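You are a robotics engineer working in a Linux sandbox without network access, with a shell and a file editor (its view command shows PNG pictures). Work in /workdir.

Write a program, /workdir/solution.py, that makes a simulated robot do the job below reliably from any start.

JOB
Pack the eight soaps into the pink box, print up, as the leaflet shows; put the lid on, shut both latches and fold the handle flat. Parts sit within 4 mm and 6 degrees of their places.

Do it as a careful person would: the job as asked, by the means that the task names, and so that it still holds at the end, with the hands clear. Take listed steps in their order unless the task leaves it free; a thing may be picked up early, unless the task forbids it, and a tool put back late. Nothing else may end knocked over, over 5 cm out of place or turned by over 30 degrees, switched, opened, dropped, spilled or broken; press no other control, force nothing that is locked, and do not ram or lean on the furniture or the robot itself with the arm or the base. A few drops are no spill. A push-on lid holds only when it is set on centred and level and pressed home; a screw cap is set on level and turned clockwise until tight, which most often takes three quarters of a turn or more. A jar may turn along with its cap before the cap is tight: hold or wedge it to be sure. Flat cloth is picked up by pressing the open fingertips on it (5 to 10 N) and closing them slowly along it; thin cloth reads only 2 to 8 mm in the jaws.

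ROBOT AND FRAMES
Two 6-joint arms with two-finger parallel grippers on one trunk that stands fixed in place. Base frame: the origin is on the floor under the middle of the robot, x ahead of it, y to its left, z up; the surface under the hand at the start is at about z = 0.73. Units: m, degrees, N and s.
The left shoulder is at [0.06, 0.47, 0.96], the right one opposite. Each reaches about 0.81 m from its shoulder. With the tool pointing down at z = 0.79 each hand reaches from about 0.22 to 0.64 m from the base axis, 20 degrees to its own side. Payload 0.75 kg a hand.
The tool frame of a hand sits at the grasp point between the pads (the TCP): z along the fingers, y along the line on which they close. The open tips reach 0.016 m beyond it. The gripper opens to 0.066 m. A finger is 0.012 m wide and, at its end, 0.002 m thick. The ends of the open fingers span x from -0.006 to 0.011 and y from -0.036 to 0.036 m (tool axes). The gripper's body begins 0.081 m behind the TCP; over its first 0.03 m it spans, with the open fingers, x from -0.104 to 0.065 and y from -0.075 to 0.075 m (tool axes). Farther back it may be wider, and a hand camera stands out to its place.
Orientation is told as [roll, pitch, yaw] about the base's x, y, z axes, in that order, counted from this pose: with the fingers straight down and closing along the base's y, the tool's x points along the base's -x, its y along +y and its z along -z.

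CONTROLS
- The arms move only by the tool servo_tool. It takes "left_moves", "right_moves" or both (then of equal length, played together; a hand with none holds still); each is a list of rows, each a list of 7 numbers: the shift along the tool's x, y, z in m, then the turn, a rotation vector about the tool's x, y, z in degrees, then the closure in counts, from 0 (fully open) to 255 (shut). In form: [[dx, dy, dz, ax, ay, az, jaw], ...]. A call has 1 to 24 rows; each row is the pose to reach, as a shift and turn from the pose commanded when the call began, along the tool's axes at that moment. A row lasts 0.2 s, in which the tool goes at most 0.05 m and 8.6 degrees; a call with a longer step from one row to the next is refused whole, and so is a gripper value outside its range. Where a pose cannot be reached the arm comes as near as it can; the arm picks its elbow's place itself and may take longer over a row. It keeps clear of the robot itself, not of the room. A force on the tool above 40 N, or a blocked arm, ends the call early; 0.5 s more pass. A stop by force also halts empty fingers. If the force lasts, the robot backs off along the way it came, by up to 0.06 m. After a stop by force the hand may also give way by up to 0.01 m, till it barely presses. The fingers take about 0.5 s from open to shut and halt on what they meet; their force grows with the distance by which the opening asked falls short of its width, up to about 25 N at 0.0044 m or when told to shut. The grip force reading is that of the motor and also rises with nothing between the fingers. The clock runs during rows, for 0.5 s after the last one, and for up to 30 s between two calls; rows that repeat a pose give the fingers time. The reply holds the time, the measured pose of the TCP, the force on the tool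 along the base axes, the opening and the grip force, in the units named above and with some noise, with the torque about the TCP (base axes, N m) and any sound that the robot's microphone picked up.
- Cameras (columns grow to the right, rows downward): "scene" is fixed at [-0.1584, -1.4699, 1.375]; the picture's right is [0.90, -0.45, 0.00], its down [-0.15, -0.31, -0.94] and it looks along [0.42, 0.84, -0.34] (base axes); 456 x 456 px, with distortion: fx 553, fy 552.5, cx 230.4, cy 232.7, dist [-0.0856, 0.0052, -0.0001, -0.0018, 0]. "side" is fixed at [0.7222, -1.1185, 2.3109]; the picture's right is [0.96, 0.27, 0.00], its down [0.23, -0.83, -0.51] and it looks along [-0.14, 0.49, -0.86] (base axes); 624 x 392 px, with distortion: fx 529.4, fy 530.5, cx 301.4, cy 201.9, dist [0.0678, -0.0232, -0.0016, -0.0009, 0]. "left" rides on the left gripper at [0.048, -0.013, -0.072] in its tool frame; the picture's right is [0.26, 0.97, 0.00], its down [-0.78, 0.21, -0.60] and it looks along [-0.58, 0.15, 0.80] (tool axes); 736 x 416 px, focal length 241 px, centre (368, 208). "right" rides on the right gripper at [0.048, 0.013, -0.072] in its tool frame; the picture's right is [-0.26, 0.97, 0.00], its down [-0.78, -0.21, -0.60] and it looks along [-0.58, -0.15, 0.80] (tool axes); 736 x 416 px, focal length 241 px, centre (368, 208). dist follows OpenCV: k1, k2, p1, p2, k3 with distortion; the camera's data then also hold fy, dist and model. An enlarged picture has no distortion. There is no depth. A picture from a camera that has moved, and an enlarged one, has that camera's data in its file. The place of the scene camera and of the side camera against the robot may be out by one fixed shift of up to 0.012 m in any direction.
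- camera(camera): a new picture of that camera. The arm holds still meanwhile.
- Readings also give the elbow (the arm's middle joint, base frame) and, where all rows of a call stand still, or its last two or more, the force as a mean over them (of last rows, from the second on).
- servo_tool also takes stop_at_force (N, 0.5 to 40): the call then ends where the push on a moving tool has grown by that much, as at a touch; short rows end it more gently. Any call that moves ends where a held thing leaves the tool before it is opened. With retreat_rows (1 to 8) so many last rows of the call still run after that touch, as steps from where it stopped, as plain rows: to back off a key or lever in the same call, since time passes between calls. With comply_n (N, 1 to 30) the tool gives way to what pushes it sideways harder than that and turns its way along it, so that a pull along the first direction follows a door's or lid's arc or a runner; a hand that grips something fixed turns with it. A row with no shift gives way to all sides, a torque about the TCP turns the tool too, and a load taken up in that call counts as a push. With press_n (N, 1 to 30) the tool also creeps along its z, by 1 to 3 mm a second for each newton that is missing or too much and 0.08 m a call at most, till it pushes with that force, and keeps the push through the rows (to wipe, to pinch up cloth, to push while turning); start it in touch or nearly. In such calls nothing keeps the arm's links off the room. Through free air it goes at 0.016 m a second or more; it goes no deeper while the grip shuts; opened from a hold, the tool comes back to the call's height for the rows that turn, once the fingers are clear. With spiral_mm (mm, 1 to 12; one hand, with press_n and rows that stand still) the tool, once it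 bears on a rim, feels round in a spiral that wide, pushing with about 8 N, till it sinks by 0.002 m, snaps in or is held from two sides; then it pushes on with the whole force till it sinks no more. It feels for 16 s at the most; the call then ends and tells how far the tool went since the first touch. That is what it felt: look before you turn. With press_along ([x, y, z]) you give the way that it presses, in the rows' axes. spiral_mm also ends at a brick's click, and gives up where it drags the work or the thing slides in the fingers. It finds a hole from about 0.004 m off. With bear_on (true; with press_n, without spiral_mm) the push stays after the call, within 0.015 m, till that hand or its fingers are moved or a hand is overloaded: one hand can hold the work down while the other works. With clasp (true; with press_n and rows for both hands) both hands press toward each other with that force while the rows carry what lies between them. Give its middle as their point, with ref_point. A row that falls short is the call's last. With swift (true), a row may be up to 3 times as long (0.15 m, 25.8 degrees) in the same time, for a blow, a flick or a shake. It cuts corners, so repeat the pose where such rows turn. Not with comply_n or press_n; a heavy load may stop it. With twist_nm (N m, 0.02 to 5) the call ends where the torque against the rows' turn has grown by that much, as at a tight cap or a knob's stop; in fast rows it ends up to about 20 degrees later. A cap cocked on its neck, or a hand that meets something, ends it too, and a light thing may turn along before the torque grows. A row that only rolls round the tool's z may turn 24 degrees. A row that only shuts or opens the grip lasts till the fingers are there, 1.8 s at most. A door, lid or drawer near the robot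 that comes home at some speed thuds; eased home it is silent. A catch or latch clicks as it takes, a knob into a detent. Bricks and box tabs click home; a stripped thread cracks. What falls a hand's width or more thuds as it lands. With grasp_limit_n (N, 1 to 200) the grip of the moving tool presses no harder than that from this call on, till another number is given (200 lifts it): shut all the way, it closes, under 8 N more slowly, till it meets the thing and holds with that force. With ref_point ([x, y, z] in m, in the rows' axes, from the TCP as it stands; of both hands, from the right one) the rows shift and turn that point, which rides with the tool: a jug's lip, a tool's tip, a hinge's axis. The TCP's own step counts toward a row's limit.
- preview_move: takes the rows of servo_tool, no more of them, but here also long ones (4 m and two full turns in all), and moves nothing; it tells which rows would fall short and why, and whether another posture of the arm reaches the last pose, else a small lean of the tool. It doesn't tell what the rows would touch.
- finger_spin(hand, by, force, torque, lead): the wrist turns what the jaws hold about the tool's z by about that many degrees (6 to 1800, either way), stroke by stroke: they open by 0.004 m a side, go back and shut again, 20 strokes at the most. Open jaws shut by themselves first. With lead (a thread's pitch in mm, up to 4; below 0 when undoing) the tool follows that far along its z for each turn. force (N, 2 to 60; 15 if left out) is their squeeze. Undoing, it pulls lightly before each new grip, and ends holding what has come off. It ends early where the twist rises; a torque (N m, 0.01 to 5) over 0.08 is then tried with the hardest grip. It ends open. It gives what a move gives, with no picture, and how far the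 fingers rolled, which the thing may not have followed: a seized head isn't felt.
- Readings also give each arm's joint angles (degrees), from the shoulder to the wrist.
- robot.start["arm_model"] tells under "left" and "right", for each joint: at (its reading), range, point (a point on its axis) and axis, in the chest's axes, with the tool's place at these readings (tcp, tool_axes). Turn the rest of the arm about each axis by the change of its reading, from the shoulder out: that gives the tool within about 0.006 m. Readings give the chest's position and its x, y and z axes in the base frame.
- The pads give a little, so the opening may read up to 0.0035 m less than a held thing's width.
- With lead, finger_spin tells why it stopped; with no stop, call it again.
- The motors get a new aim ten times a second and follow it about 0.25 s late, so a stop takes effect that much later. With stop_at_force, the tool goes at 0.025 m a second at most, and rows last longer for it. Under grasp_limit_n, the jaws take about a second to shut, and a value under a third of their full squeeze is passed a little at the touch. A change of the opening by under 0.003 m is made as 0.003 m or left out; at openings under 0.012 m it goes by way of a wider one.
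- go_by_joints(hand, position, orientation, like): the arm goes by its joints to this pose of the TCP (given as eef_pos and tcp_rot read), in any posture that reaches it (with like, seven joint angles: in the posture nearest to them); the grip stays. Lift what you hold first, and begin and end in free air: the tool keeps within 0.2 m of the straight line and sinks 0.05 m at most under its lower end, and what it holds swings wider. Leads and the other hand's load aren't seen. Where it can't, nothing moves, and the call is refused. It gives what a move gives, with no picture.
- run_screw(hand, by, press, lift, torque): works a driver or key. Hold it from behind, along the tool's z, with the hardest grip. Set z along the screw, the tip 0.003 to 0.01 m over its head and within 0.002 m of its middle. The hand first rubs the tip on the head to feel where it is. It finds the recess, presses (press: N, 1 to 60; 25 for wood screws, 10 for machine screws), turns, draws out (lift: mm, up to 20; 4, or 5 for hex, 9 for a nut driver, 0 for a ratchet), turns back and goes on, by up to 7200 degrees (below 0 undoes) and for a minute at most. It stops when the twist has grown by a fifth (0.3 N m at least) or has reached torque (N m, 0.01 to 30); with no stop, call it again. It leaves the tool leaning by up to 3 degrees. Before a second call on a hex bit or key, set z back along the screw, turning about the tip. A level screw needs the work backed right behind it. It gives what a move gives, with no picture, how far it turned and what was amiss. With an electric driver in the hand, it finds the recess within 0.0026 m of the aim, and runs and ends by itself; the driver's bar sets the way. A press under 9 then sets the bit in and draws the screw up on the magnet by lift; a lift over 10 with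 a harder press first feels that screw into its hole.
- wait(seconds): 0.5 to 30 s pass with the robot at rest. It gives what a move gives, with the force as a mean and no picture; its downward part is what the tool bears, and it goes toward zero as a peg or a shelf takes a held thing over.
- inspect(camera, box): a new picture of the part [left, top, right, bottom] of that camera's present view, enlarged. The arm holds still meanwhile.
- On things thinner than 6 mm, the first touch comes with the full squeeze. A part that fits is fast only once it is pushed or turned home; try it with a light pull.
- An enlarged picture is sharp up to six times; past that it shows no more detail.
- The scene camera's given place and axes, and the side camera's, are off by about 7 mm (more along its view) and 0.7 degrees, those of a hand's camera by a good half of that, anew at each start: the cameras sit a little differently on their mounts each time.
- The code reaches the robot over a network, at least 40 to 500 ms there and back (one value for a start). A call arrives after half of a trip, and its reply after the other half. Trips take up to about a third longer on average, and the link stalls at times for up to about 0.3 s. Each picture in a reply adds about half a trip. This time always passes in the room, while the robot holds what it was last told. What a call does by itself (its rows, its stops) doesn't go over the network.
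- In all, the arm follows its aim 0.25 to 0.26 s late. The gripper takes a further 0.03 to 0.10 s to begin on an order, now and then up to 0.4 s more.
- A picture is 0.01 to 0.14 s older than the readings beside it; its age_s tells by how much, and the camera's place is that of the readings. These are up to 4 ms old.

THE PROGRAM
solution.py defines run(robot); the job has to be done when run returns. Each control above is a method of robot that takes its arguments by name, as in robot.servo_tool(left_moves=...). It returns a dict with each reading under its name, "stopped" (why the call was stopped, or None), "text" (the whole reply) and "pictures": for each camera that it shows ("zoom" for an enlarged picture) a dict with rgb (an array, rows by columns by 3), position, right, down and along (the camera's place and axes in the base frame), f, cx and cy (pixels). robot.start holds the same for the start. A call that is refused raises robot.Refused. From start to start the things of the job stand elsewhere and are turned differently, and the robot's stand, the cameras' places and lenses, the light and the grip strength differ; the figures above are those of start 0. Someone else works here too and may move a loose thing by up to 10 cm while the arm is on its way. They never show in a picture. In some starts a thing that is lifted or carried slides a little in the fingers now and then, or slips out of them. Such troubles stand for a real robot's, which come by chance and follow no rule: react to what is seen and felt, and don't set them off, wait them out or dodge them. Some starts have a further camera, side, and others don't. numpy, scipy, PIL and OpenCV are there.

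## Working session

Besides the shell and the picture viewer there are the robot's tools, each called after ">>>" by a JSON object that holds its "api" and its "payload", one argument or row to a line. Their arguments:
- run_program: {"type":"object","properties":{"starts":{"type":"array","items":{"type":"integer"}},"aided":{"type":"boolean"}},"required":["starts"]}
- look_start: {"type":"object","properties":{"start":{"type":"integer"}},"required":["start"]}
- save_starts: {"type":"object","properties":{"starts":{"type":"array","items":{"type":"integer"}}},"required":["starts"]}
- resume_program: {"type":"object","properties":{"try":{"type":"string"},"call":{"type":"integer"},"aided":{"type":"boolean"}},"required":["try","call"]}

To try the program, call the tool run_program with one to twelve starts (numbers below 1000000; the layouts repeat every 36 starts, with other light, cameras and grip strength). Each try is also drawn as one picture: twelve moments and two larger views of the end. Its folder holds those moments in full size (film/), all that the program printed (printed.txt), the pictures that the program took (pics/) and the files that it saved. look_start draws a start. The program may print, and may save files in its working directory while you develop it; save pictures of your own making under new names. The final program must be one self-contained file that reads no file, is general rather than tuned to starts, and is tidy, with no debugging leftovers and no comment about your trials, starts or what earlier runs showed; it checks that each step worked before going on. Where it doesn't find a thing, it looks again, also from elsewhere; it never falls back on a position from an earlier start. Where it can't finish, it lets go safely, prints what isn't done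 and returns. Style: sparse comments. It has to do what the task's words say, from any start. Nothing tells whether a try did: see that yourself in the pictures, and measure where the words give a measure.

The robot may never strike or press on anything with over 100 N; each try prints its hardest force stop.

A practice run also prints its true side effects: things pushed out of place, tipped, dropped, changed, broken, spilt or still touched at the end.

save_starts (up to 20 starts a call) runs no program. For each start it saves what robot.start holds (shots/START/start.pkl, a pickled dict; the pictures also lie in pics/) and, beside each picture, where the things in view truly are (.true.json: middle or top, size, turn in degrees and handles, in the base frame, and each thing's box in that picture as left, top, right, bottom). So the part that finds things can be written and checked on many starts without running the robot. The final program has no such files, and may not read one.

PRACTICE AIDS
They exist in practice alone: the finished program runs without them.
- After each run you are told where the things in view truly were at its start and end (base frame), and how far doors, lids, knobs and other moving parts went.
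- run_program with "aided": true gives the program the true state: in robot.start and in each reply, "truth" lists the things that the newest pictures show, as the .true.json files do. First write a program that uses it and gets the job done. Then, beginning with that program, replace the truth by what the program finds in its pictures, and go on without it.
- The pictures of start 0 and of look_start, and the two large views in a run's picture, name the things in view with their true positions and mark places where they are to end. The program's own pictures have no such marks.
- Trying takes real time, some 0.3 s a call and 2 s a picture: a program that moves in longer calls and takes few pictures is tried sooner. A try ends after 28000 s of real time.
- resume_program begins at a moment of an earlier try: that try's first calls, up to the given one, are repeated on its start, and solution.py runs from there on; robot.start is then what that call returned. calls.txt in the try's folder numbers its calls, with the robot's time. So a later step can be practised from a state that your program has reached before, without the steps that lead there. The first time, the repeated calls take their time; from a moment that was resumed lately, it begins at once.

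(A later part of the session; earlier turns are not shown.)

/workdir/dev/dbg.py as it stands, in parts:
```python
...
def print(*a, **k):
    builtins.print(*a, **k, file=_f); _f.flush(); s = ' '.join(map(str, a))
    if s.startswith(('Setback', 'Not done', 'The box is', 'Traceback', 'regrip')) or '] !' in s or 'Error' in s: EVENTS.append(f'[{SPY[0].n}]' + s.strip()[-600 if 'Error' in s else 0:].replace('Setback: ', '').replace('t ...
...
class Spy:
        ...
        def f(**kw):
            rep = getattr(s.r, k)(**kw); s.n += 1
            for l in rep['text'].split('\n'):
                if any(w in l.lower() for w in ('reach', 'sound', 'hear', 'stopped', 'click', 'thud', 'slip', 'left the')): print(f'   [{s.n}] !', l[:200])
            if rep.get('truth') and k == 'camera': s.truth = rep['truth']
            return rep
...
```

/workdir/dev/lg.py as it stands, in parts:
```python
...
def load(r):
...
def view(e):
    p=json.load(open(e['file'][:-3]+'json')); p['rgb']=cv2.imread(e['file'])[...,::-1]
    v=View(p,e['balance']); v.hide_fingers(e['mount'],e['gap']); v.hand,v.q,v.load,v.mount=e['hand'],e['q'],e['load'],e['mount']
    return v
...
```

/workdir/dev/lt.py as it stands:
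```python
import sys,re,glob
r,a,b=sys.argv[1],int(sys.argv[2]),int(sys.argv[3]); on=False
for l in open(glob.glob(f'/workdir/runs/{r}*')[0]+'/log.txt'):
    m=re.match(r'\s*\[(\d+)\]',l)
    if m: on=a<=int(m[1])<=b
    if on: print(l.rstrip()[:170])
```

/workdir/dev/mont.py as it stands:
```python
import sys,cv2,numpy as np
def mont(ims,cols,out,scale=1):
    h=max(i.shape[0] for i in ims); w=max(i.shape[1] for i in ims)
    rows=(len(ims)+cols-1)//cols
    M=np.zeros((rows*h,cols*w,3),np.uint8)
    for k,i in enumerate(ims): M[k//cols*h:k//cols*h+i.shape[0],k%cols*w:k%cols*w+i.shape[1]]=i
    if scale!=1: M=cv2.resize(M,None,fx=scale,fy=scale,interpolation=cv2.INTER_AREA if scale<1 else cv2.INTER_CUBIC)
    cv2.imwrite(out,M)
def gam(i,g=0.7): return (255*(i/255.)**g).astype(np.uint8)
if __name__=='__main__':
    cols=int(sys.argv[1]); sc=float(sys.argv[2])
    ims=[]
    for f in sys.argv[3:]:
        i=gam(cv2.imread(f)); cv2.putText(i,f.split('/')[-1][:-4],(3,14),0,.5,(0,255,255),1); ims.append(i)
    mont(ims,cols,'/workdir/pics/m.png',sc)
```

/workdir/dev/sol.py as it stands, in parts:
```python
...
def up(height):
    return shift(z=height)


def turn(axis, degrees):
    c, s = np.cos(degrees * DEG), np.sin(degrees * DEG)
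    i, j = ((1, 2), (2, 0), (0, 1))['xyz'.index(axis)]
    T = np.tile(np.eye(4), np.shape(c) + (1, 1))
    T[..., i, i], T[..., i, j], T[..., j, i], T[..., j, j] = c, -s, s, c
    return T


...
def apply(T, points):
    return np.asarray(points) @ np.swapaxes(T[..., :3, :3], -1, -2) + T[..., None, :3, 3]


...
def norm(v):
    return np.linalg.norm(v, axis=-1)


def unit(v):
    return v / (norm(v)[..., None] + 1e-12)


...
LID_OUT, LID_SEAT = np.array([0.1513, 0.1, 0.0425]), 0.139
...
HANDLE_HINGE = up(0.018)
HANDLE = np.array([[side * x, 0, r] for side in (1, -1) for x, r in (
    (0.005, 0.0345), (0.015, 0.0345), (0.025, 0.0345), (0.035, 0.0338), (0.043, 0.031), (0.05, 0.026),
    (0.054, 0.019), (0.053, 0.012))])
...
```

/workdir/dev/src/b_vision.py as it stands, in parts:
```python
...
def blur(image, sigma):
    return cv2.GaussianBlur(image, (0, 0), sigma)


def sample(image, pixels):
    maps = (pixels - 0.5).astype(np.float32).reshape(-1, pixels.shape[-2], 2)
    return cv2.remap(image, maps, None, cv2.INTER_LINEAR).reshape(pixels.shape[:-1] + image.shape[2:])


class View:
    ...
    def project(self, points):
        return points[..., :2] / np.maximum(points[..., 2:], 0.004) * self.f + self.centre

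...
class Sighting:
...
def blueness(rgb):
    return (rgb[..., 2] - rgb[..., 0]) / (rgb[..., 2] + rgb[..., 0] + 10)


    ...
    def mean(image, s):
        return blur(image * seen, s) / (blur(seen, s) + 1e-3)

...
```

```bash
cd /workdir/dev; python lt.py 028_start196 262 290; echo; python lt.py 028_start196 470 545; echo; python lt.py 028_start197 50 104
```

```text
   [272] r sees   tip in green [ -1.1  -0.  -15.2] [0.6 1.  0. ]
   [273] ! heard: thud
   [273] ! stopped in row 11 (right hand): the held thing left the tool; the commanded pose is now the measured one
Setback: the right arm was stopped
   [277] r sees b0.93 g0.87
move green carry left [ 0.326 -0.021] [ 0.33 -0.02] 60.0
   [281] l sees g0.84
   [286] l sees   tip in green [  0.1  -0.1 -17.8] [  -0.   -14.9 -179.8]
   [288] l sees   tip in green [  0.1  -0.2 -17.9] [   0.2  -14.9 -179.8]

   [472] r sees   tip in lid [ 0.3  2.9 40.6] [ 0.4 -1.3 -0.1]
lid [ -4.3   5.4 141.7] 2.8 [ 2.6  1.9 11.2] [([0.369, -0.256, 0.889], -82.0, 4), ([0.367, -0.261, 0.805], -82.0, 0)]
   [475] r sees   NOT IN HAND
   [478] r sees   NOT IN HAND
   [484] r sees   NOT IN HAND
   [487] r sees   tip in lid [ 0.4  1.7 40.3] [ 0.2 -1.6 -0.2]
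   [491] r sees   tip in lid [ 0.4  1.6 40.3] [ 0.2 -1.7 -0.2]
lid [ -1.9   4.9 138.8] 0.4 [0.6 0.6 2.1] [([0.369, -0.26, 0.886], -82.0, 4), ([0.367, -0.261, 0.805], -82.0, 0)]
-- checkpoint 493 cpu 84 wall 791
lid rise 13.7 3.3 1.0
   [502] r sees   tip in lid [-0.1 -0.4 39.1] [ -0.1   0.1 180. ]
Setback: the lid lay askew
   [505] r sees   tip in lid [-0.1 -0.3 39.1] [  -0.1    0.1 -180. ]
   [508] r sees   tip in lid [-0.1 -0.3 39.2] [  -0.1    0.1 -180. ]
   [515] r sees b0.90 c0.90 g0.82
   [518] r sees b1.00 g0.93 c0.89
   [520] r sees
   [526] r sees   tip in lid [-1.3 -0.3 38.3] [   0.1    0.6 -179.9]
   [530] r sees   tip in lid [-1.2 -0.3 38.2] [   0.1    0.7 -179.9]
   [534] r sees   tip in lid [-1.2 -1.6 37.9] [   0.3    0.6 -179.9]
   [539] r sees   tip in lid [-1.1 -2.2 38. ] [   0.4    1.4 -180. ]
lid [ -0.7   1.6 141.1] 0.6 [-0.5 -1.9  9. ] [([0.368, -0.26, 0.88], -82.0, 0), ([0.367, -0.261, 0.805], -82.0, 0)]
-- checkpoint 541 cpu 87 wall 864
lid rise 2.5 0.4 1.0
   [545] r sees b1.00
-- checkpoint 545 cpu 87 wall 869

   [51] r sees r0.95  tip in red [-15.8   0.  -15.8] [  0.4 -15.1 179.8]
   [53] r sees b0.84  tip in red [-15.8   0.  -15.8] [  0.5 -15.  179.8]
placing [0. 0.] 0.0043
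   [58] r sees   tip in red [-15.9   0.1 -15.8] [  0.2 -15.2 179.8]
settled [0.  0.5 2. ] [-1.5  0.3  3.1]
   [60] r sees r0.88
   [63] r sees b0.90 r0.82 c0.83 g0.97
PACKED 0 [ -2.4 -72.1] 0.1 true (array([ -3.1, -71.6,  -0.5]), np.float64(0.0))
-- checkpoint 63 cpu 26 wall 181
regrip [0. 9. 0.] 0.0049691519273552115
   [71] r sees   tip in red [  1.9   0.  -12.1] [   0.1   -8.7 -179.5]
placing [9. 0.] 0.0004
Setback: the red soap sits badly in the fingers
   [74] r sees r0.92  tip in red [  2.    0.  -11.9] [   0.1   -8.5 -179.6]
   [77] r sees   tip in red [  1.9   0.  -11.9] [   0.2   -8.6 -179.5]
   [83] r sees r0.96
   [93] r sees   tip in red [-17.4   0.  -14.9] [  0.5 -15.  179.3]
   [95] r sees   tip in red [-17.2   0.  -14.3] [  0.4 -11.9 179.6]
placing [1. 0.] 0.0043
   [99] r sees   tip in red [-17.3   0.  -14.3] [  0.5 -12.2 179.6]
settled [0.6 0.7 2.3] [-0.5  0.5 -0.3]
   [101] r sees r0.91
   [104] r sees b0.90 r0.82 c0.84 g0.97
PACKED 0 [ -0.5 -71.9] 0.7 true (array([ -1.1, -71.9,  -0.5]), np.float64(1.0))
-- checkpoint 104 cpu 32 wall 244
regrip [0.    9.    0.005] 0.005137241867804648
```

```bash
cd /workdir/dev; python lt.py 028_start215 462 545; echo; python lt.py 028_start194 506 546; echo; python lt.py 028_start214 565 621
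```

```text
   [466] l sees b0.86
surprise 6 [ 3.  -0.6 -0.3]
   [469] l sees b0.87
surprise 7 [-4.1  0.4 -1.1]
stroke left 0 88 [ -50.2323   25.2142   74.1341 -139.8666   55.9057   66.4529]
   [475] l sees b0.95
surprise 0 [ 0.6  0.2 -1. ]
at (14, -33) [-0.4 -1.3 -0.6] [-1.7  3.3  2.5] [ 0.1 -0.4 -0.8  0.3 -0.4  0.3]
at (-3, -33) [-0.1 -0.5 -0.8] [-3.   3.9  1.9] [-0.  -0.3 -0.5 -0.  -0.3  0.2]
at (-3, -24) [-0.3  0.5 -2.8] [ 2.2 -3.4 -2.8] [0.1 2.  0.3 0.1 0.  0.3]
at (7, -22) [ 0.  -2.8 -2.9] [ 2.7 -3.9 -2.4] [ 0.3  2.2  0.6 -0.   0.3  0.5]
at (16, -17) [ 0.6 -1.8 -2. ] [ 1.8 -3.3 -3.9] [0.4 2.  0.2 0.4 0.3 0.3]
at (22, -25) [ 1.3 -1.7  0.7] [-0.4 -1.2  1.4] [ 0.5 -0.5 -0.2  0.6  0.  -0. ]
at (14, -33) [0.5 1.1 1.4] [-3.5  3.3  1.6] [ 0.  -0.8 -1.   0.1 -0.   0.2]
at (14, -33) [0.5 1.1 1.4] [-3.5  3.3  1.6] [ 0.  -0.8 -1.   0.1 -0.   0.2]
at (-3, -33) [0.7 1.6 1.1] [-2.8  3.8  3.2] [ 0.1 -0.9 -1.2  0.2 -0.  -0. ]
at (0, -23) [ 1.  -0.1 -2.1] [ 2.8 -3.7 -4.5] [ 0.5  1.8 -0.   0.1  0.2  0.2]
at (9, -17) [ 0.2 -2.5 -0.9] [-2.   4.5 -6.5] [-0.2  2.  -1.3 -0.4  0.8  0.1]
at (16, -8) [-1.9 -0.   4.2] [-1.8  5.7 -2.6] [-0.2  2.  -1.2  0.1 -0.4 -0.3]
at (19, 4) [0.5 0.5 0.5] [ 2.5 -3.  -2.8] [-0.2  1.5 -0.2 -0.1 -0.1  0.5]
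at (16, 13) [-0.5 -2.5  1.7] [ 2.2 -2.5 -2.7] [ 0.3  1.8  0.5  0.1 -0.1  0.6]
at (11, 18) [ 1.6 -1.  -1.8] [ 2.4 -3.2 -3. ] [ 0.2  1.7  0.1  0.1 -0.2  0.1]
at (6, 18) [-0.9  1.4 -0.4] [-0.3 -0.2  1.7] [ 0.3 -0.3  0.2  0.   0.2  0.5]
at (1, 18) [ 0.7 -0.9 -1.6] [ 0.5 -0.9 -0.3] [ 0.2 -0.2 -0.   0.2 -0.3  0.1]
at (-4, 18) [-1.8  0.2 -1.9] [ 0.3 -0.7  1.3] [ 0.4 -0.1  0.4  0.2 -0.   0.1]
   [504] l sees b0.90
surprise 13 [-11.4  -1.3  -0.2]
latch False True [('ll', 110.6), ('rl', 0.0), ('ch', 88.4), [0.404, -0.272, -82.0]]
Setback: a latch has not shut
lid rise 1.2 0.2 1.0
   [510] r sees b1.00
-- checkpoint 510 cpu 73 wall 775
   [514] l sees b0.89
surprise 0 [-0.5  0.2 -0.9]
   [517] l sees b0.90
surprise 4 [-2.2  0.4 -0.1]
stroke left 0 88 [ -50.6736   23.6026   71.3468 -140.0944   55.287    65.9958]
   [522] l sees b0.85
surprise 12 [ 2.  -0.2 -0.6]
at (14, -33) [-1.7 -0.  -0.4] [-2.8  3.7  2.3] [ 0.2 -0.5 -1.1  0.1 -0.6  0.1]
at (-3, -33) [-0.7  0.  -0. ] [-1.5  0.9  1.6] [ 0.5 -0.4 -0.7  0.2 -0.   0.3]
at (-3, -24) [ 1.1 -2.   0.2] [ 2.9 -1.9 -2.6] [-0.2  2.  -0.  -0.2 -0.2  0.2]
at (7, -22) [-0.4  1.9 -1.9] [ 1.2 -2.1 -3. ] [-0.   2.   0.   0.1  0.1  0.3]
at (16, -17) [-0.4 -0.3 -0.7] [ 2.4 -3.  -2.8] [0.  2.1 0.2 0.4 0.3 0.2]
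at (22, -25) [-1.8 -1.9  1.8] [-0.3 -0.9  0.7] [ 0.5 -0.2  0.4  0.3  0.2  0.2]
at (14, -33) [-0.9  1.2  1.3] [-2.2  3.9  1.8] [ 0.2 -0.6 -1.   0.4 -0.1 -0. ]
at (14, -33) [-0.9  1.2  1.3] [-2.2  3.9  1.8] [ 0.2 -0.6 -1.   0.4 -0.1 -0. ]
at (-3, -33) [0.5 0.  0.4] [-2.5  3.3  2.2] [ 0.  -0.6 -1.1  0.4 -0.3 -0.1]
at (0, -23) [ 1.  -0.7 -1.5] [ 2.2 -3.3 -3. ] [ 0.4  1.8 -0.3  0.2 -0.2  0. ]
at (9, -17) [-0.6 -1.1  0.3] [ 3.5 -4.4 -3.4] [0.4 1.9 0.2 0.2 0.4 0.5]
at (16, -8) [ 0.5 -1.3  0.5] [ 3.7 -3.8 -2.9] [ 0.3  1.9 -0.1  0.2  0.1  0.3]
at (19, 4) [ 0.2  0.4 -0.1] [ 2.2 -3.7 -2.6] [ 0.3  1.9 -0.1  0.1 -0.4 -0. ]
at (16, 13) [-0.8 -0.3  0.8] [-0.1  1.1 -2.3] [ 0.1  1.8 -0.9  0.4 -0.1 -0.1]
at (11, 18) [-1.2 -0.   1.6] [-0.1  0.6 -1.5] [ 0.1  1.8 -0.8  0.3 -0.1  0. ]
   [540] ! heard: click
at (6, 18) [-0.7 -0.9  3.7] [-3.9  9.1  4.5] [-0.  -0.8 -0.9  0.2 -0.2 -0.1]
   [543] l sees b0.88
surprise 1 [-2.9 -0.9  0.3]
latch True False [('ll', 0.0), ('rl', 0.0), ('ch', 88.4), [0.404, -0.272, -82.0]]
-- checkpoint 543 cpu 75 wall 813

   [506] r sees b0.97
surprise 2 [-0.2 -0.4 -2.4]
latch True False [('ll', 0.0), ('ch', 88.3), ('rl', 167.8), [0.411, -0.27, 101.0]]
-- checkpoint 506 cpu 86 wall 905
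   [510] l sees b0.94
surprise 14 [ 3.9  2.2 -0. ]
   [513] l sees b0.92
surprise 4 [-2.6  0.2 -1.1]
stroke left 0 88 [ -53.0506   25.4309   74.3884 -145.6429   49.1133   66.6494]
   [518] l sees b0.91
surprise 0 [-0.5 -0.7 -1. ]
at (14, -33) [ 0.2  0.8 -1.4] [-3.1  3.3  2.6] [-0.2 -0.3 -0.3 -0.1 -0.1  0.2]
at (-3, -33) [-0.7  0.1  0.4] [-2.5  2.9  0.9] [-0.1 -0.6 -0.  -0.3  0.1  0.5]
at (-3, -24) [ 0.9 -2.5 -2.5] [ 1.9 -3.6 -3.4] [ 0.2  1.7  0.5 -0.1  0.4  0.4]
at (7, -22) [ 0.4 -1.7 -2.3] [ 2.6 -3.6 -3.1] [ 0.2  1.8  0.6 -0.   0.4  0.3]
at (16, -17) [ 0.1 -2.1 -3. ] [ 2.5 -3.9 -2.5] [0.2 1.9 0.7 0.1 0.4 0.4]
at (22, -25) [-0.  -2.1 -0.3] [ 0.1 -1.1  1.2] [ 0.2 -0.6  0.7 -0.3  0.6  0.5]
at (14, -33) [-0.9  0.5  0.5] [-1.7  1.7  1.5] [-0.  -0.5 -0.1  0.1  0.1  0.3]
at (14, -33) [-0.9  0.5  0.5] [-1.7  1.7  1.5] [-0.  -0.5 -0.1  0.1  0.1  0.3]
at (-3, -33) [-0.   1.5  0.1] [-3.3  3.7  2.4] [ 0.1 -0.7 -0.4  0.2  0.  -0.1]
at (0, -23) [ 0.3 -1.5 -2.2] [ 2.8 -3.2 -4. ] [ 0.2  1.7  0.6 -0.3  0.3  0.5]
at (9, -17) [ 0.7 -3.2 -1. ] [-2.6  5.4 -5.9] [-0.   1.8 -0.7 -0.3  1.   0.3]
at (16, -8) [-1.3 -2.5  0.8] [-1.9  4.9 -3.5] [ 0.2  2.3 -0.5  0.1  0.9  0.4]
at (19, 4) [ 0.4 -0.1 -0.1] [ 2.8 -2.8 -3.1] [ 0.1  1.8  0.5  0.6 -0.1 -0.4]
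at (16, 13) [ 2.2  1.3 -1.8] [ 2.3 -4.3 -2.9] [ 0.1  1.8  0.4  0.  -0.3  0.6]
at (11, 18) [-1.7 -1.3 -0.1] [-0.8  3.1  1.6] [-0.1 -0.4  0.1 -0.3  0.1  0.1]
at (6, 18) [-1.2 -0.1 -1.1] [-2.4  3.2  2. ] [-0.1 -0.4 -0.1 -0.2 -0.1  0.3]
at (1, 18) [-1.1 -0.1  0.9] [-1.9  3.3  0.5] [-0.  -0.6 -0.2 -0.1 -0.   0. ]
at (-4, 18) [-0.7 -1.   1.1] [-1.4  3.1  1.2] [-0.2 -0.7 -0.2 -0.3  0.1  0.2]
   [545] l sees b0.96
surprise 15 [-10.2  -4.7   0.5]
latch False True [('rl', 96.3), ('ll', 0.0), ('ch', 88.3), [0.415, -0.281, 100.0]]
Setback: a latch has not shut
lid rise 2.1 0.3 1.0

   [567] l sees b0.95
surprise 0 [ 0.4  2.3 -1.1]
latch True False [('ll', 0.0), ('ch', 87.3), ('rl', 0.0), [0.4, -0.207, -90.0]]
-- checkpoint 567 cpu 115 wall 1031
   [571] r sees b1.00
handle score 0.0041
handle None [('ch', 87.3), ('rl', 0.0), ('ll', 0.0), [0.4, -0.207, -90.0]]
   [574] r sees b1.00
handle score 0.0051
handle None [('ch', 87.3), ('rl', 0.0), ('ll', 0.0), [0.4, -0.207, -90.0]]
   [577] r sees b1.00
handle score 0.0055
handle None [('ch', 87.3), ('rl', 0.0), ('ll', 0.0), [0.4, -0.207, -90.0]]
Setback: the handle is not seen
   [580] r sees b1.00
handle score 0.0058
handle None [('ch', 87.3), ('rl', 0.0), ('ll', 0.0), [0.4, -0.207, -90.0]]
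   [583] r sees b1.00
handle score 0.0068
handle -3.0 [('ch', 87.3), ('rl', 0.0), ('ll', 0.0), [0.4, -0.207, -90.0]]
pushed [-2.   0.6 -1.4] [-4.  -2.5 -0.3]
   [596] r sees b1.00
handle score 0.0059
handle None [('ch', 76.6), ('rl', 0.0), ('ll', 0.0), [0.4, -0.207, -90.0]]
   [599] r sees b0.99
handle score 0.0065
handle -14.0 [('ch', 76.6), ('rl', 0.0), ('ll', 0.0), [0.4, -0.207, -90.0]]
pushed [-2.1  2.1 -1.7] [-3.  -2.  -0.4]
   [611] r sees b1.00
handle score 0.0096
handle -63.0 [('ch', 27.5), ('rl', 0.0), ('ll', 0.0), [0.4, -0.207, -90.0]]
pushed [-0.6  1.3  4.4] [-0.1  0.2 15.7]
   [619] r sees b1.00
handle score 0.0123
handle -89.0 [('rl', 0.0), ('ch', -0.0), ('ll', 0.0), [0.4, -0.207, -90.0]]
-- checkpoint 619 cpu 116 wall 1094
The box is packed and shut.
```

```bash
cd /workdir/dev; cat > t66.py <<'EOF'
import glob,re,sys
for d in sorted(glob.glob(f'/workdir/runs/{sys.argv[1]}_*')):
    cur=None
    for l in open(d+'/log.txt'):
        if l.startswith('stroke'): cur=[l.split()[1][0]+l.split()[2]]; n=0
        m=re.match(r'at \((.*?)\) \[(.*?)\] \[(.*?)\]',l)
        if m and m[1] in('-3, -24','7, -22','16, -17','0, -23','9, -17','16, -8','-3, -23','7, -21','16, -16'):
            x=list(map(float,m[2].split())); f=list(map(float,m[3].split()))
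            cur.append(f'z{x[2]:+.1f} f{f[1]:+.0f},{f[2]:+.0f}')
        if l.startswith('latch'): print(d[-3:],' | '.join(cur),l.split()[1])
EOF
python t66.py 028; grep -h -A3 "^regrip" ../runs/028_*/log.txt | grep -E "regrip|placing" | paste - - | head -20; grep -h "handle score" ../runs/028_*/log.txt | awk '{print $3}' | sort -n | tr '\n' ' '
```

```text
181 r0 | z-2.9 f-1,-8 | z-0.6 f-1,-8 | z+0.8 f-5,-7 | z+1.1 f-1,-4 | z+2.8 f+2,-2 | z+2.0 f+0,-2 True
181 l0 | z-2.2 f-3,-5 | z-1.8 f-4,-4 | z-1.3 f+0,-5 | z-2.9 f+4,-7 | z-0.1 f-4,-4 | z-0.2 f-5,-3 True
191 r-10 | z-2.4 f+4,-11 | z-0.4 f-2,-6 | z-0.4 f-5,-5 | z+0.8 f-1,-3 | z+2.8 f+2,-2 | z+2.9 f+1,-2 True
191 l0 | z-1.4 f+2,-6 | z-2.0 f+5,-6 | z-1.8 f+6,-6 | z+0.5 f+5,-8 | z+4.5 f-5,-4 | z+0.8 f+1,-2 True
194 r0 | z-1.4 f-0,-3 | z-1.6 f+0,-6 | z-2.1 f-2,-5 | z-1.3 f+0,-5 | z-0.8 f+0,-3 | z+1.1 f+1,-2 True
194 l0 | z-2.5 f-4,-3 | z-2.3 f-4,-3 | z-3.0 f-4,-2 | z-2.2 f-3,-4 | z-1.0 f+5,-6 | z+0.8 f+5,-4 False
194 l0 | z+2.8 f+1,-1 | z-3.1 f-3,-3 | z-1.0 f-3,-3 | z-1.7 f-3,-5 | z-0.4 f-4,-2 | z+0.3 f-4,-3 True
195 r0 | z-2.2 f-1,-6 | z-2.6 f-2,-7 | z-0.6 f-3,-4 | z+0.8 f+0,-2 | z-1.6 f+1,-1 | z-2.8 f+0,-2 True
195 l0 | z-1.4 f-0,-3 | z-2.6 f-2,-7 | z-2.5 f-2,-4 | z-2.2 f-3,-6 | z+1.6 f-3,-4 | z+1.2 f-4,-3 True
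196 r0 | z-1.4 f+3,-12 | z-1.0 f-0,-10 | z+0.1 f-2,-5 | z+2.4 f-1,-5 | z+2.8 f+1,-3 | z+2.3 f+3,-3 True
196 l0 | z-1.6 f-3,-5 | z-2.0 f-4,-4 | z-2.5 f-3,-4 | z-2.8 f+4,-7 | z-3.0 f-4,-4 | z+1.6 f+1,-3 True
198 r0 | z-2.6 f-1,-7 | z-0.9 f-2,-9 | z+0.1 f-4,-6 | z+1.0 f-2,-5 | z+1.2 f+1,-2 | z+0.7 f+3,-1 True
198 l0 | z-1.1 f+3,-5 | z-1.3 f+2,-7 | z-2.5 f-4,-3 | z-1.8 f+4,-7 | z+1.9 f+3,-2 | z+1.7 f-1,-2 True
200 r0 | z-3.9 f-0,-10 | z-2.5 f-2,-10 | z+0.7 f-3,-4 | z+1.3 f-1,-4 | z+1.4 f+2,-2 | z+0.5 f+0,-3 True
200 l0 | z-1.9 f-0,-6 | z-3.0 f+4,-8 | z-0.6 f+3,-4 | z+0.8 f+1,-2 | z+0.4 f+1,-3 | z-1.5 f+2,-3 True
208 r0 | z-2.1 f-2,-7 | z-0.7 f-2,-10 | z+0.9 f-4,-6 | z+0.4 f-1,-4 | z+0.3 f+1,-2 | z+0.4 f+2,-2 True
208 l0 | z-2.7 f-4,-3 | z-2.2 f-4,-4 | z-2.7 f-3,-4 | z-3.6 f+5,-8 | z+0.9 f-3,-3 | z-2.3 f-4,-3 True
212 r0 | z-1.7 f-3,-6 | z-4.0 f-1,-10 | z-0.4 f-3,-5 | z+0.9 f+0,-3 | z-0.3 f+1,-2 | z+1.2 f+1,-3 True
212 l0 | z-1.9 f-4,-3 | z-2.6 f-4,-4 | z-2.9 f-1,-5 | z-0.8 f+4,-8 | z+0.0 f+1,-3 | z-1.2 f-5,-3 True
214 r0 | z-2.0 f-1,-8 | z-1.0 f-1,-9 | z-2.4 f-5,-8 | z-0.5 f-0,-5 | z-0.1 f+1,-2 | z+0.2 f+2,-2 True
214 l0 | z-2.0 f+1,-3 | z-2.9 f-3,-3 | z-2.0 f+3,-4 | z-1.9 f+4,-8 | z+0.7 f+1,-2 | z+2.4 f-4,-2 True
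215 r0 | z-1.9 f-1,-7 | z-1.9 f-2,-9 | z-1.7 f-2,-5 | z-1.0 f-2,-6 | z-0.7 f+0,-2 | z+1.0 f+1,-2 True
215 l0 | z-2.8 f-3,-3 | z-2.9 f-4,-2 | z-2.0 f-3,-4 | z-2.1 f-4,-4 | z-0.9 f+4,-6 | z+4.2 f+6,-3 False
215 l0 | z+0.2 f-2,-3 | z-1.9 f-2,-3 | z-0.7 f-3,-3 | z-1.5 f-3,-3 | z+0.3 f-4,-3 | z+0.5 f-4,-3 True
regrip [0.    9.    0.005] 0.005137241867804648	placing [9. 0.] 0.003
regrip [0.    9.    0.005] 0.005137241867804648	placing [10.  0.] 0.005
regrip [0.    9.    0.005] 0.005137241867804648	placing [9. 0.] 0.0029
regrip [-14.    21.     0.03] 0.0029283104982899266	placing [0. 0.] 0.0049
regrip [0. 9. 0.] 0.004217319821692059	placing [10.  0.] 0.0024
regrip [0. 3. 0.] 0.0043693217413882934	placing [0. 2.] 0.008
regrip [0.    9.    0.005] 0.005137241867804648	placing [-9.  0.] 0.0032
regrip [0. 9. 0.] 0.0049691519273552115	placing [9. 0.] 0.0004
regrip [0.    9.    0.005] 0.005137241867804648	placing [10.  0.] 0.003
regrip [0.    9.    0.005] 0.004860426566032097	placing [-10.   0.] 0.0039
regrip [0.    9.    0.005] 0.005137241867804648	placing [11.  0.] 0.0032
regrip [0.    9.    0.005] 0.005137241867804648	placing [-10.   0.] 0.0027
regrip [0. 9. 0.] 0.005137241867804648	placing [10.  0.] 0.0027
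regrip [0. 9. 0.] 0.005137241867804648	placing [9. 0.] 0.0017
regrip [12.   18.    0.02] 0.0021730480144968867	placing [ 3. -4.] 0.0056
regrip [0.    9.    0.005] 0.005137241867804648	placing [10.  0.] 0.0038
0.0041 0.0051 0.0055 0.0058 0.0059 0.0065 0.0065 0.0068 0.0068 0.0072 0.0079 0.0081 0.0083 0.0095 0.0096 0.0097 0.0098 0.0098 0.0099 0.0099 0.0104 0.0105 0.0105 0.0106 0.0107 0.0107 0.0112 0.0113 0.0113 0.0114 0.0114 0.0114 0.0116 0.0117 0.0118 0.0119 0.0121 0.0123 0.0126 0.0128 0.0128 0.0129 0.013 0.013 0.0131 0.0132 0.0132 0.0133 0.0135 0.0135 0.0139 0.0141 0.0147 0.0148 0.0149 0.0152 0.0153 0.0154 0.0163 0.0166 0.0167 0.0223 
```

```bash
cd /workdir/dev; cat > t67.py <<'EOF'
from lg import *
out=[]
for a in sys.argv[1:]:
    s,ns=a.split(':'); L=load(s)
    for n in ns.split(','):
        e=L[int(n)]; v=view(e); T=e['seen'][0][1]; c=v.project(apply(T,[[0,0,.17]]))[0].astype(int)
        im=cv2.imread(e['file'])[max(c[1]-60,0):c[1]+60,c[0]-80:c[0]+80]
        b=blur(blueness(v.rgb),.8)[max(c[1]-60,0):c[1]+60,c[0]-80:c[0]+80]; b=np.clip((b-np.median(b))*3000+100,0,255).astype(np.uint8)
        out+= [cv2.resize(im,(480,360),interpolation=cv2.INTER_CUBIC),cv2.resize(np.dstack([b]*3),(480,360))]
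mont(out,4,'/workdir/pics/m.png',.85)
EOF
python t67.py 028_start214:571,577,599,611,619 028_start194:588
```

```text
Traceback (most recent call last):
  File "/workdir/dev/t67.py", line 6, in <module>
    e=L[int(n)]; v=view(e); T=e['seen'][0][1]; c=v.project(apply(T,[[0,0,.17]]))[0].astype(int)
      ~^^^^^^^^
KeyError: 588
```

View /workdir/pics/m.png

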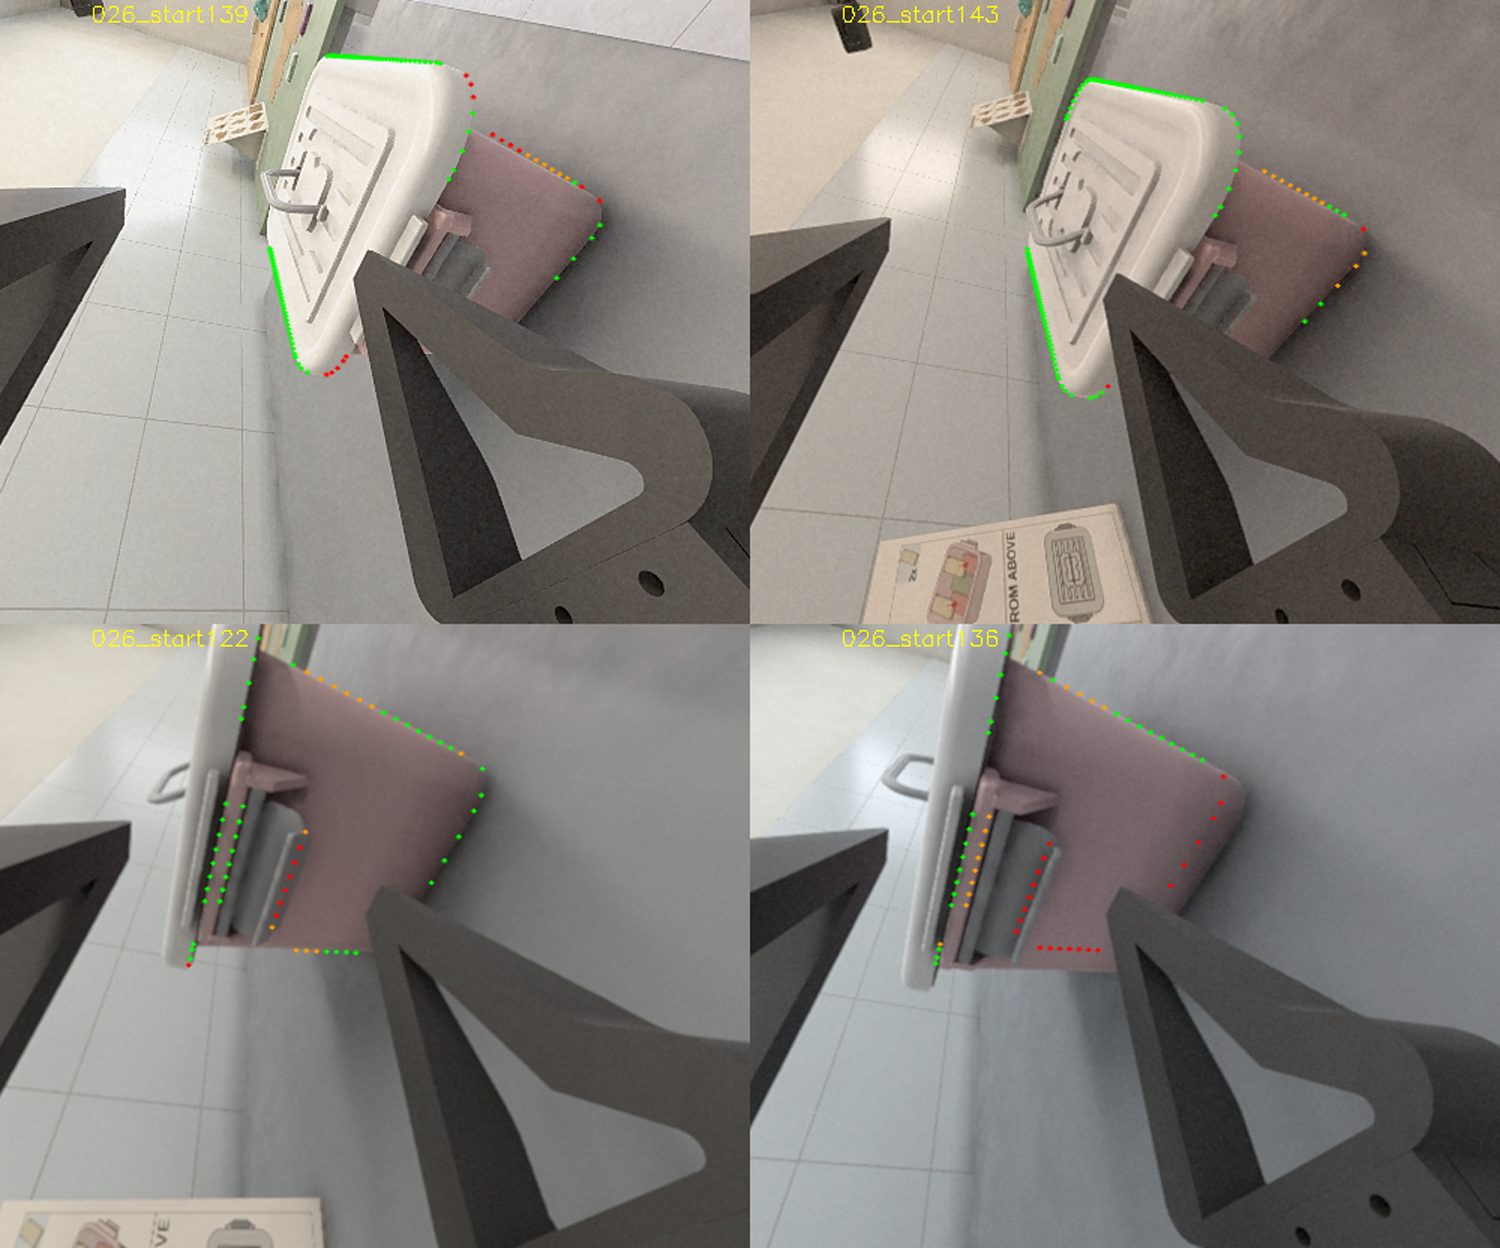

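```bash
cd /workdir/dev; python t67.py 028_start214:571,577,599,611,619 028_start198:505 2>&1 | tail -1; python lt.py 028_start198 498 527
```

```text
KeyError: 505
   [498] ! heard: click
at (6, 18) [-0.7 -0.2  1.1] [-3.   4.6  1.8] [-0.2 -0.7 -0.3 -0.2 -0.2  0.2]
   [501] l sees b0.96
surprise 2 [-2.6  1.7 -1.5]
latch True False [('rl', 0.0), ('ch', 87.3), ('ll', 0.0), [0.439, -0.236, 98.0]]
-- checkpoint 501 cpu 80 wall 826
   [504] r sees b0.99
handle score 0.0081
handle -4.0 [('ch', 87.3), ('ll', 0.0), ('rl', 0.0), [0.439, -0.236, 98.0]]
pushed [ 0.4  0.  -0.3] [-3.3 -1.2  0.2]
   [512] r sees b1.00
handle score 0.0079
handle -18.0 [('ch', 72.8), ('ll', 0.0), ('rl', 0.0), [0.439, -0.236, 98.0]]
pushed [-1.2 -0.7 -1.7] [-5.6 -2.8 -0.6]
   [519] r sees b1.00
handle score 0.0119
handle -65.0 [('ll', 0.0), ('ch', 26.1), ('rl', 0.0), [0.439, -0.236, 98.0]]
pushed [-0.1 -0.2  3.3] [-0.8  0.6 10.1]
   [525] r sees b1.00
handle score 0.0152
handle -88.0 [('ll', 0.0), ('ch', -0.0), ('rl', 0.0), [0.439, -0.236, 98.0]]
-- checkpoint 525 cpu 80 wall 867
The box is packed and shut.
```

View /workdir/pics/m.png

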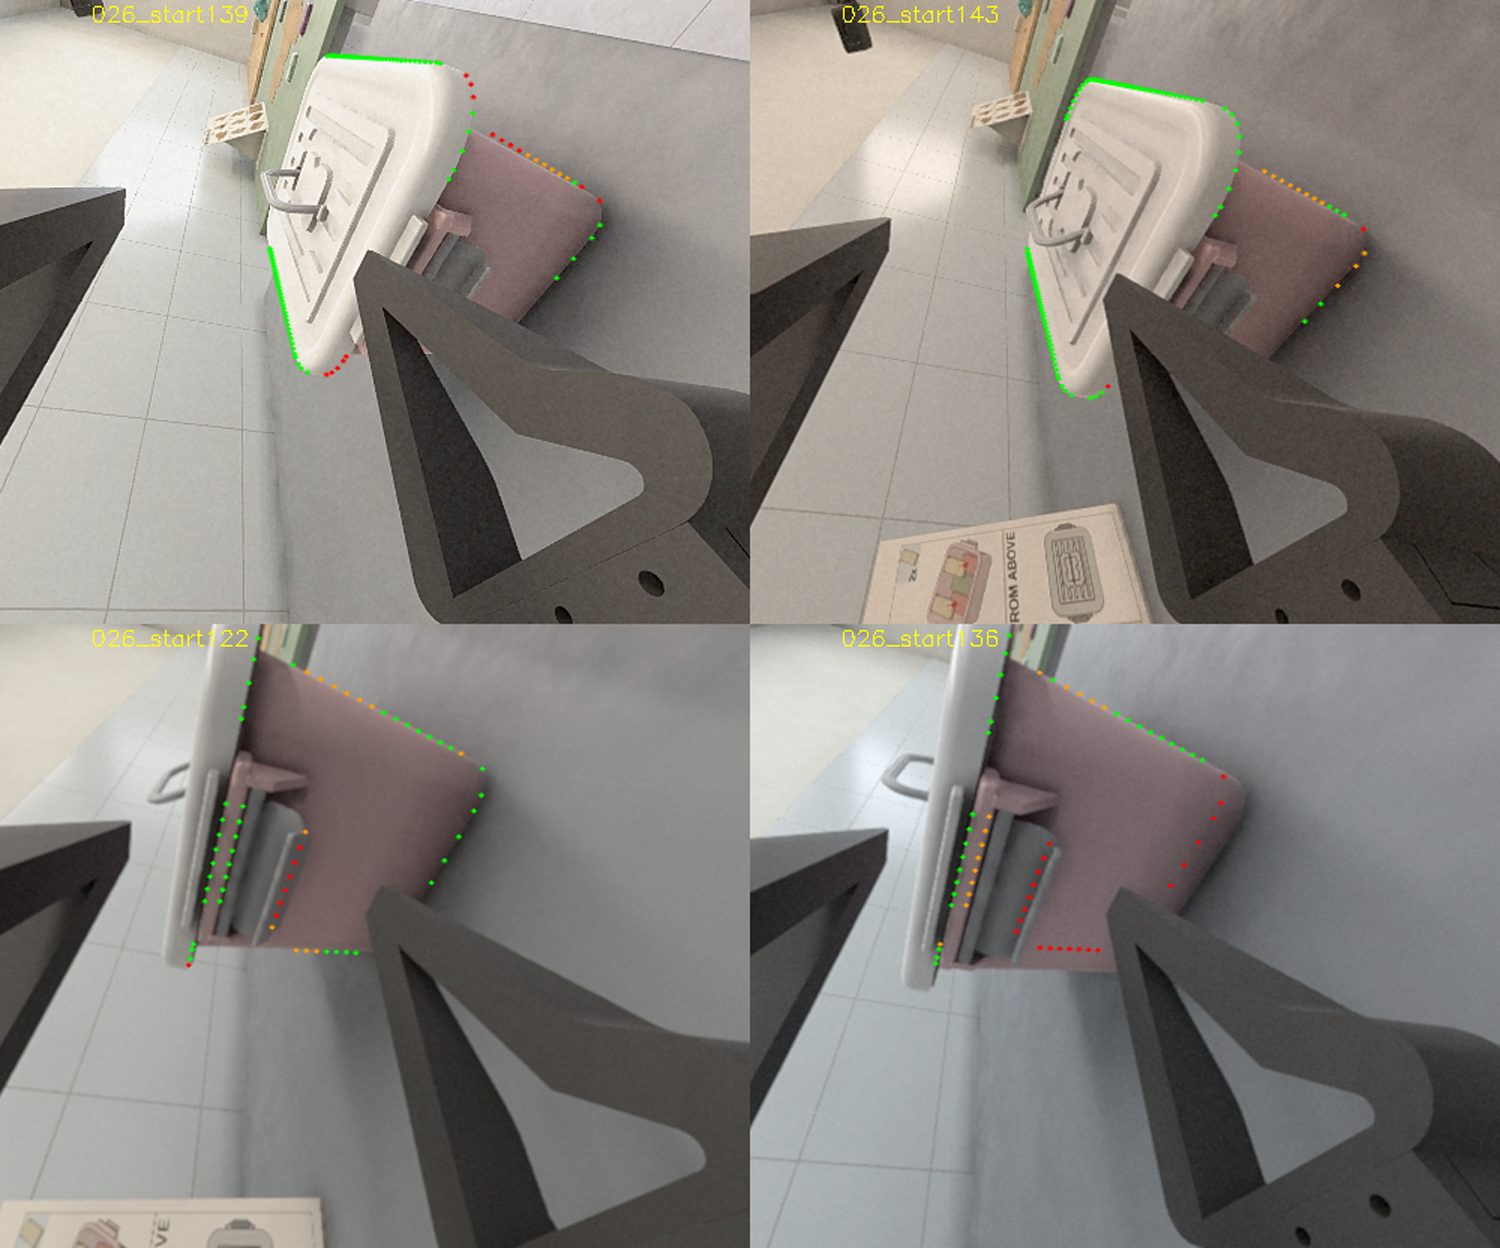

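```bash
cd /workdir/dev; python t67.py 028_start214:571,577,599,611,619 028_start198:504 && echo ok
```

```text
ok
```

View /workdir/pics/m.png

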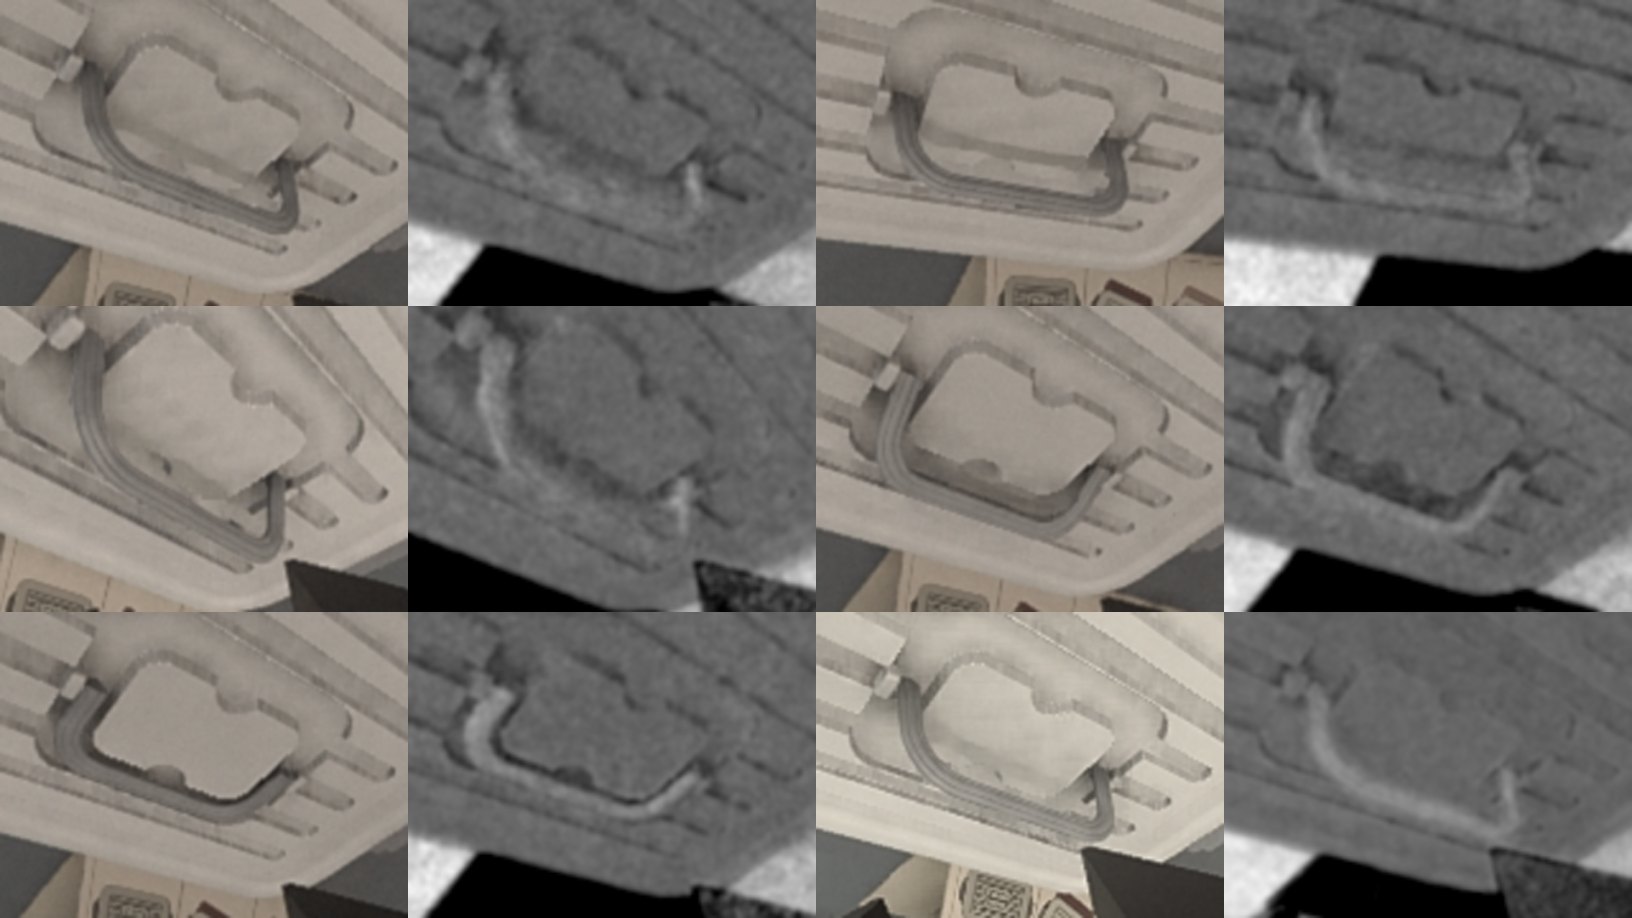

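```bash
cd /workdir/dev; cat > t68.py <<'EOF'
from lg import *
import re
D=[]
for d in sorted(glob.glob('/workdir/runs/02[2468]_*')):
    n=None; L=None
    for l in open(d+'/log.txt'):
        m=re.match(r'\s*\[(\d+)\] r sees',l)
        if m: n=int(m[1])
        m=re.match(r"handle (\S+) .*\('ch', (\S+)\)",l)
        if m:
            L=L or load(os.path.basename(d)); e=L[n]
            if e['seen']: D.append((os.path.basename(d),n,float(m[2]),view(e),e['seen'][0][1]@up(LID_SEAT)))
def scores(view,lid,k):
    angles = np.arange(-94.0, 95)
    bar = view.project(apply(lid @ HANDLE_HINGE @ turn('x', -angles), HANDLE))
    along = np.concatenate([np.gradient(half, axis=1) for half in np.split(bar, 2, 1)], 1)
    across = unit(along)[..., ::-1] * [1, -1] * view.f / norm(lid[:3, 3])
    blue = blur(blueness(view.rgb)-k*np.log(view.grey+10), 0.8)
    inner = np.mean([sample(blue, bar + k * across) for k in (-0.0015, 0, 0.0015)], 0)
    outer = np.mean([sample(blue, bar + k * across) for k in (-0.007, 0.007)], 0)
    return angles,(np.clip(inner - outer, -0.01, 0.04) * (sample(view.free, bar) > 0.99)).mean(1)
print(len(D))
for k in (0,.015,.03,.045,.07):
    R=[]
    for r,n,t,v,T in D:
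        a,s=scores(v,T,k); b=a[s.argmax()]; R.append((90-t,abs(b)-(90-t),s.max(),s[np.abs(a-b)>20].max()))
    R=np.array(R); fl=R[:,0]>87; upr=R[:,0]<5
    print(k,'err flat',np.percentile(R[fl,1],[0,50,100]),'up',np.percentile(R[upr,1],[0,50,100]),'rest',np.percentile(R[~fl&~upr,1],[0,50,100]),'score',np.percentile(R[:,2],[0,5,50]),'second',np.percentile(R[:,3],[50,95,100]),'ratio',np.percentile(R[:,3]/R[:,2],[50,95,100]).round(2))
EOF
python t68.py
```

```text
167
0 err flat [-2.  0.  4.] up [-2.4  6.  73. ] rest [-3.   1.  11.8] score [0.0037 0.0062 0.011 ] second [0.0034 0.007  0.0093] ratio [0.32 0.63 0.98]
0.015 err flat [-2.  2.  4.] up [-2.4  5.  73. ] rest [-3.   1.6 12.8] score [0.0045 0.0065 0.0113] second [0.0037 0.0073 0.0101] ratio [0.33 0.58 0.98]
0.03 err flat [-11.   3.   4.] up [-2.4  5.  73. ] rest [-2.1  2.  21.3] score [0.0039 0.0055 0.0119] second [0.0044 0.0076 0.0109] ratio [0.37 0.68 0.99]
0.045 err flat [-52.   4.   4.] up [-2.4  5.  72. ] rest [-2.4  3.1 23.3] score [0.0039 0.0059 0.0129] second [0.0052 0.0088 0.0117] ratio [0.41 0.82 0.98]
0.07 err flat [-13.   4.   4.] up [-2.7  5.  72. ] rest [-2.4  4.4 23.3] score [0.0042 0.0075 0.0149] second [0.0067 0.0113 0.0141] ratio [0.48 0.8  0.97]
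```

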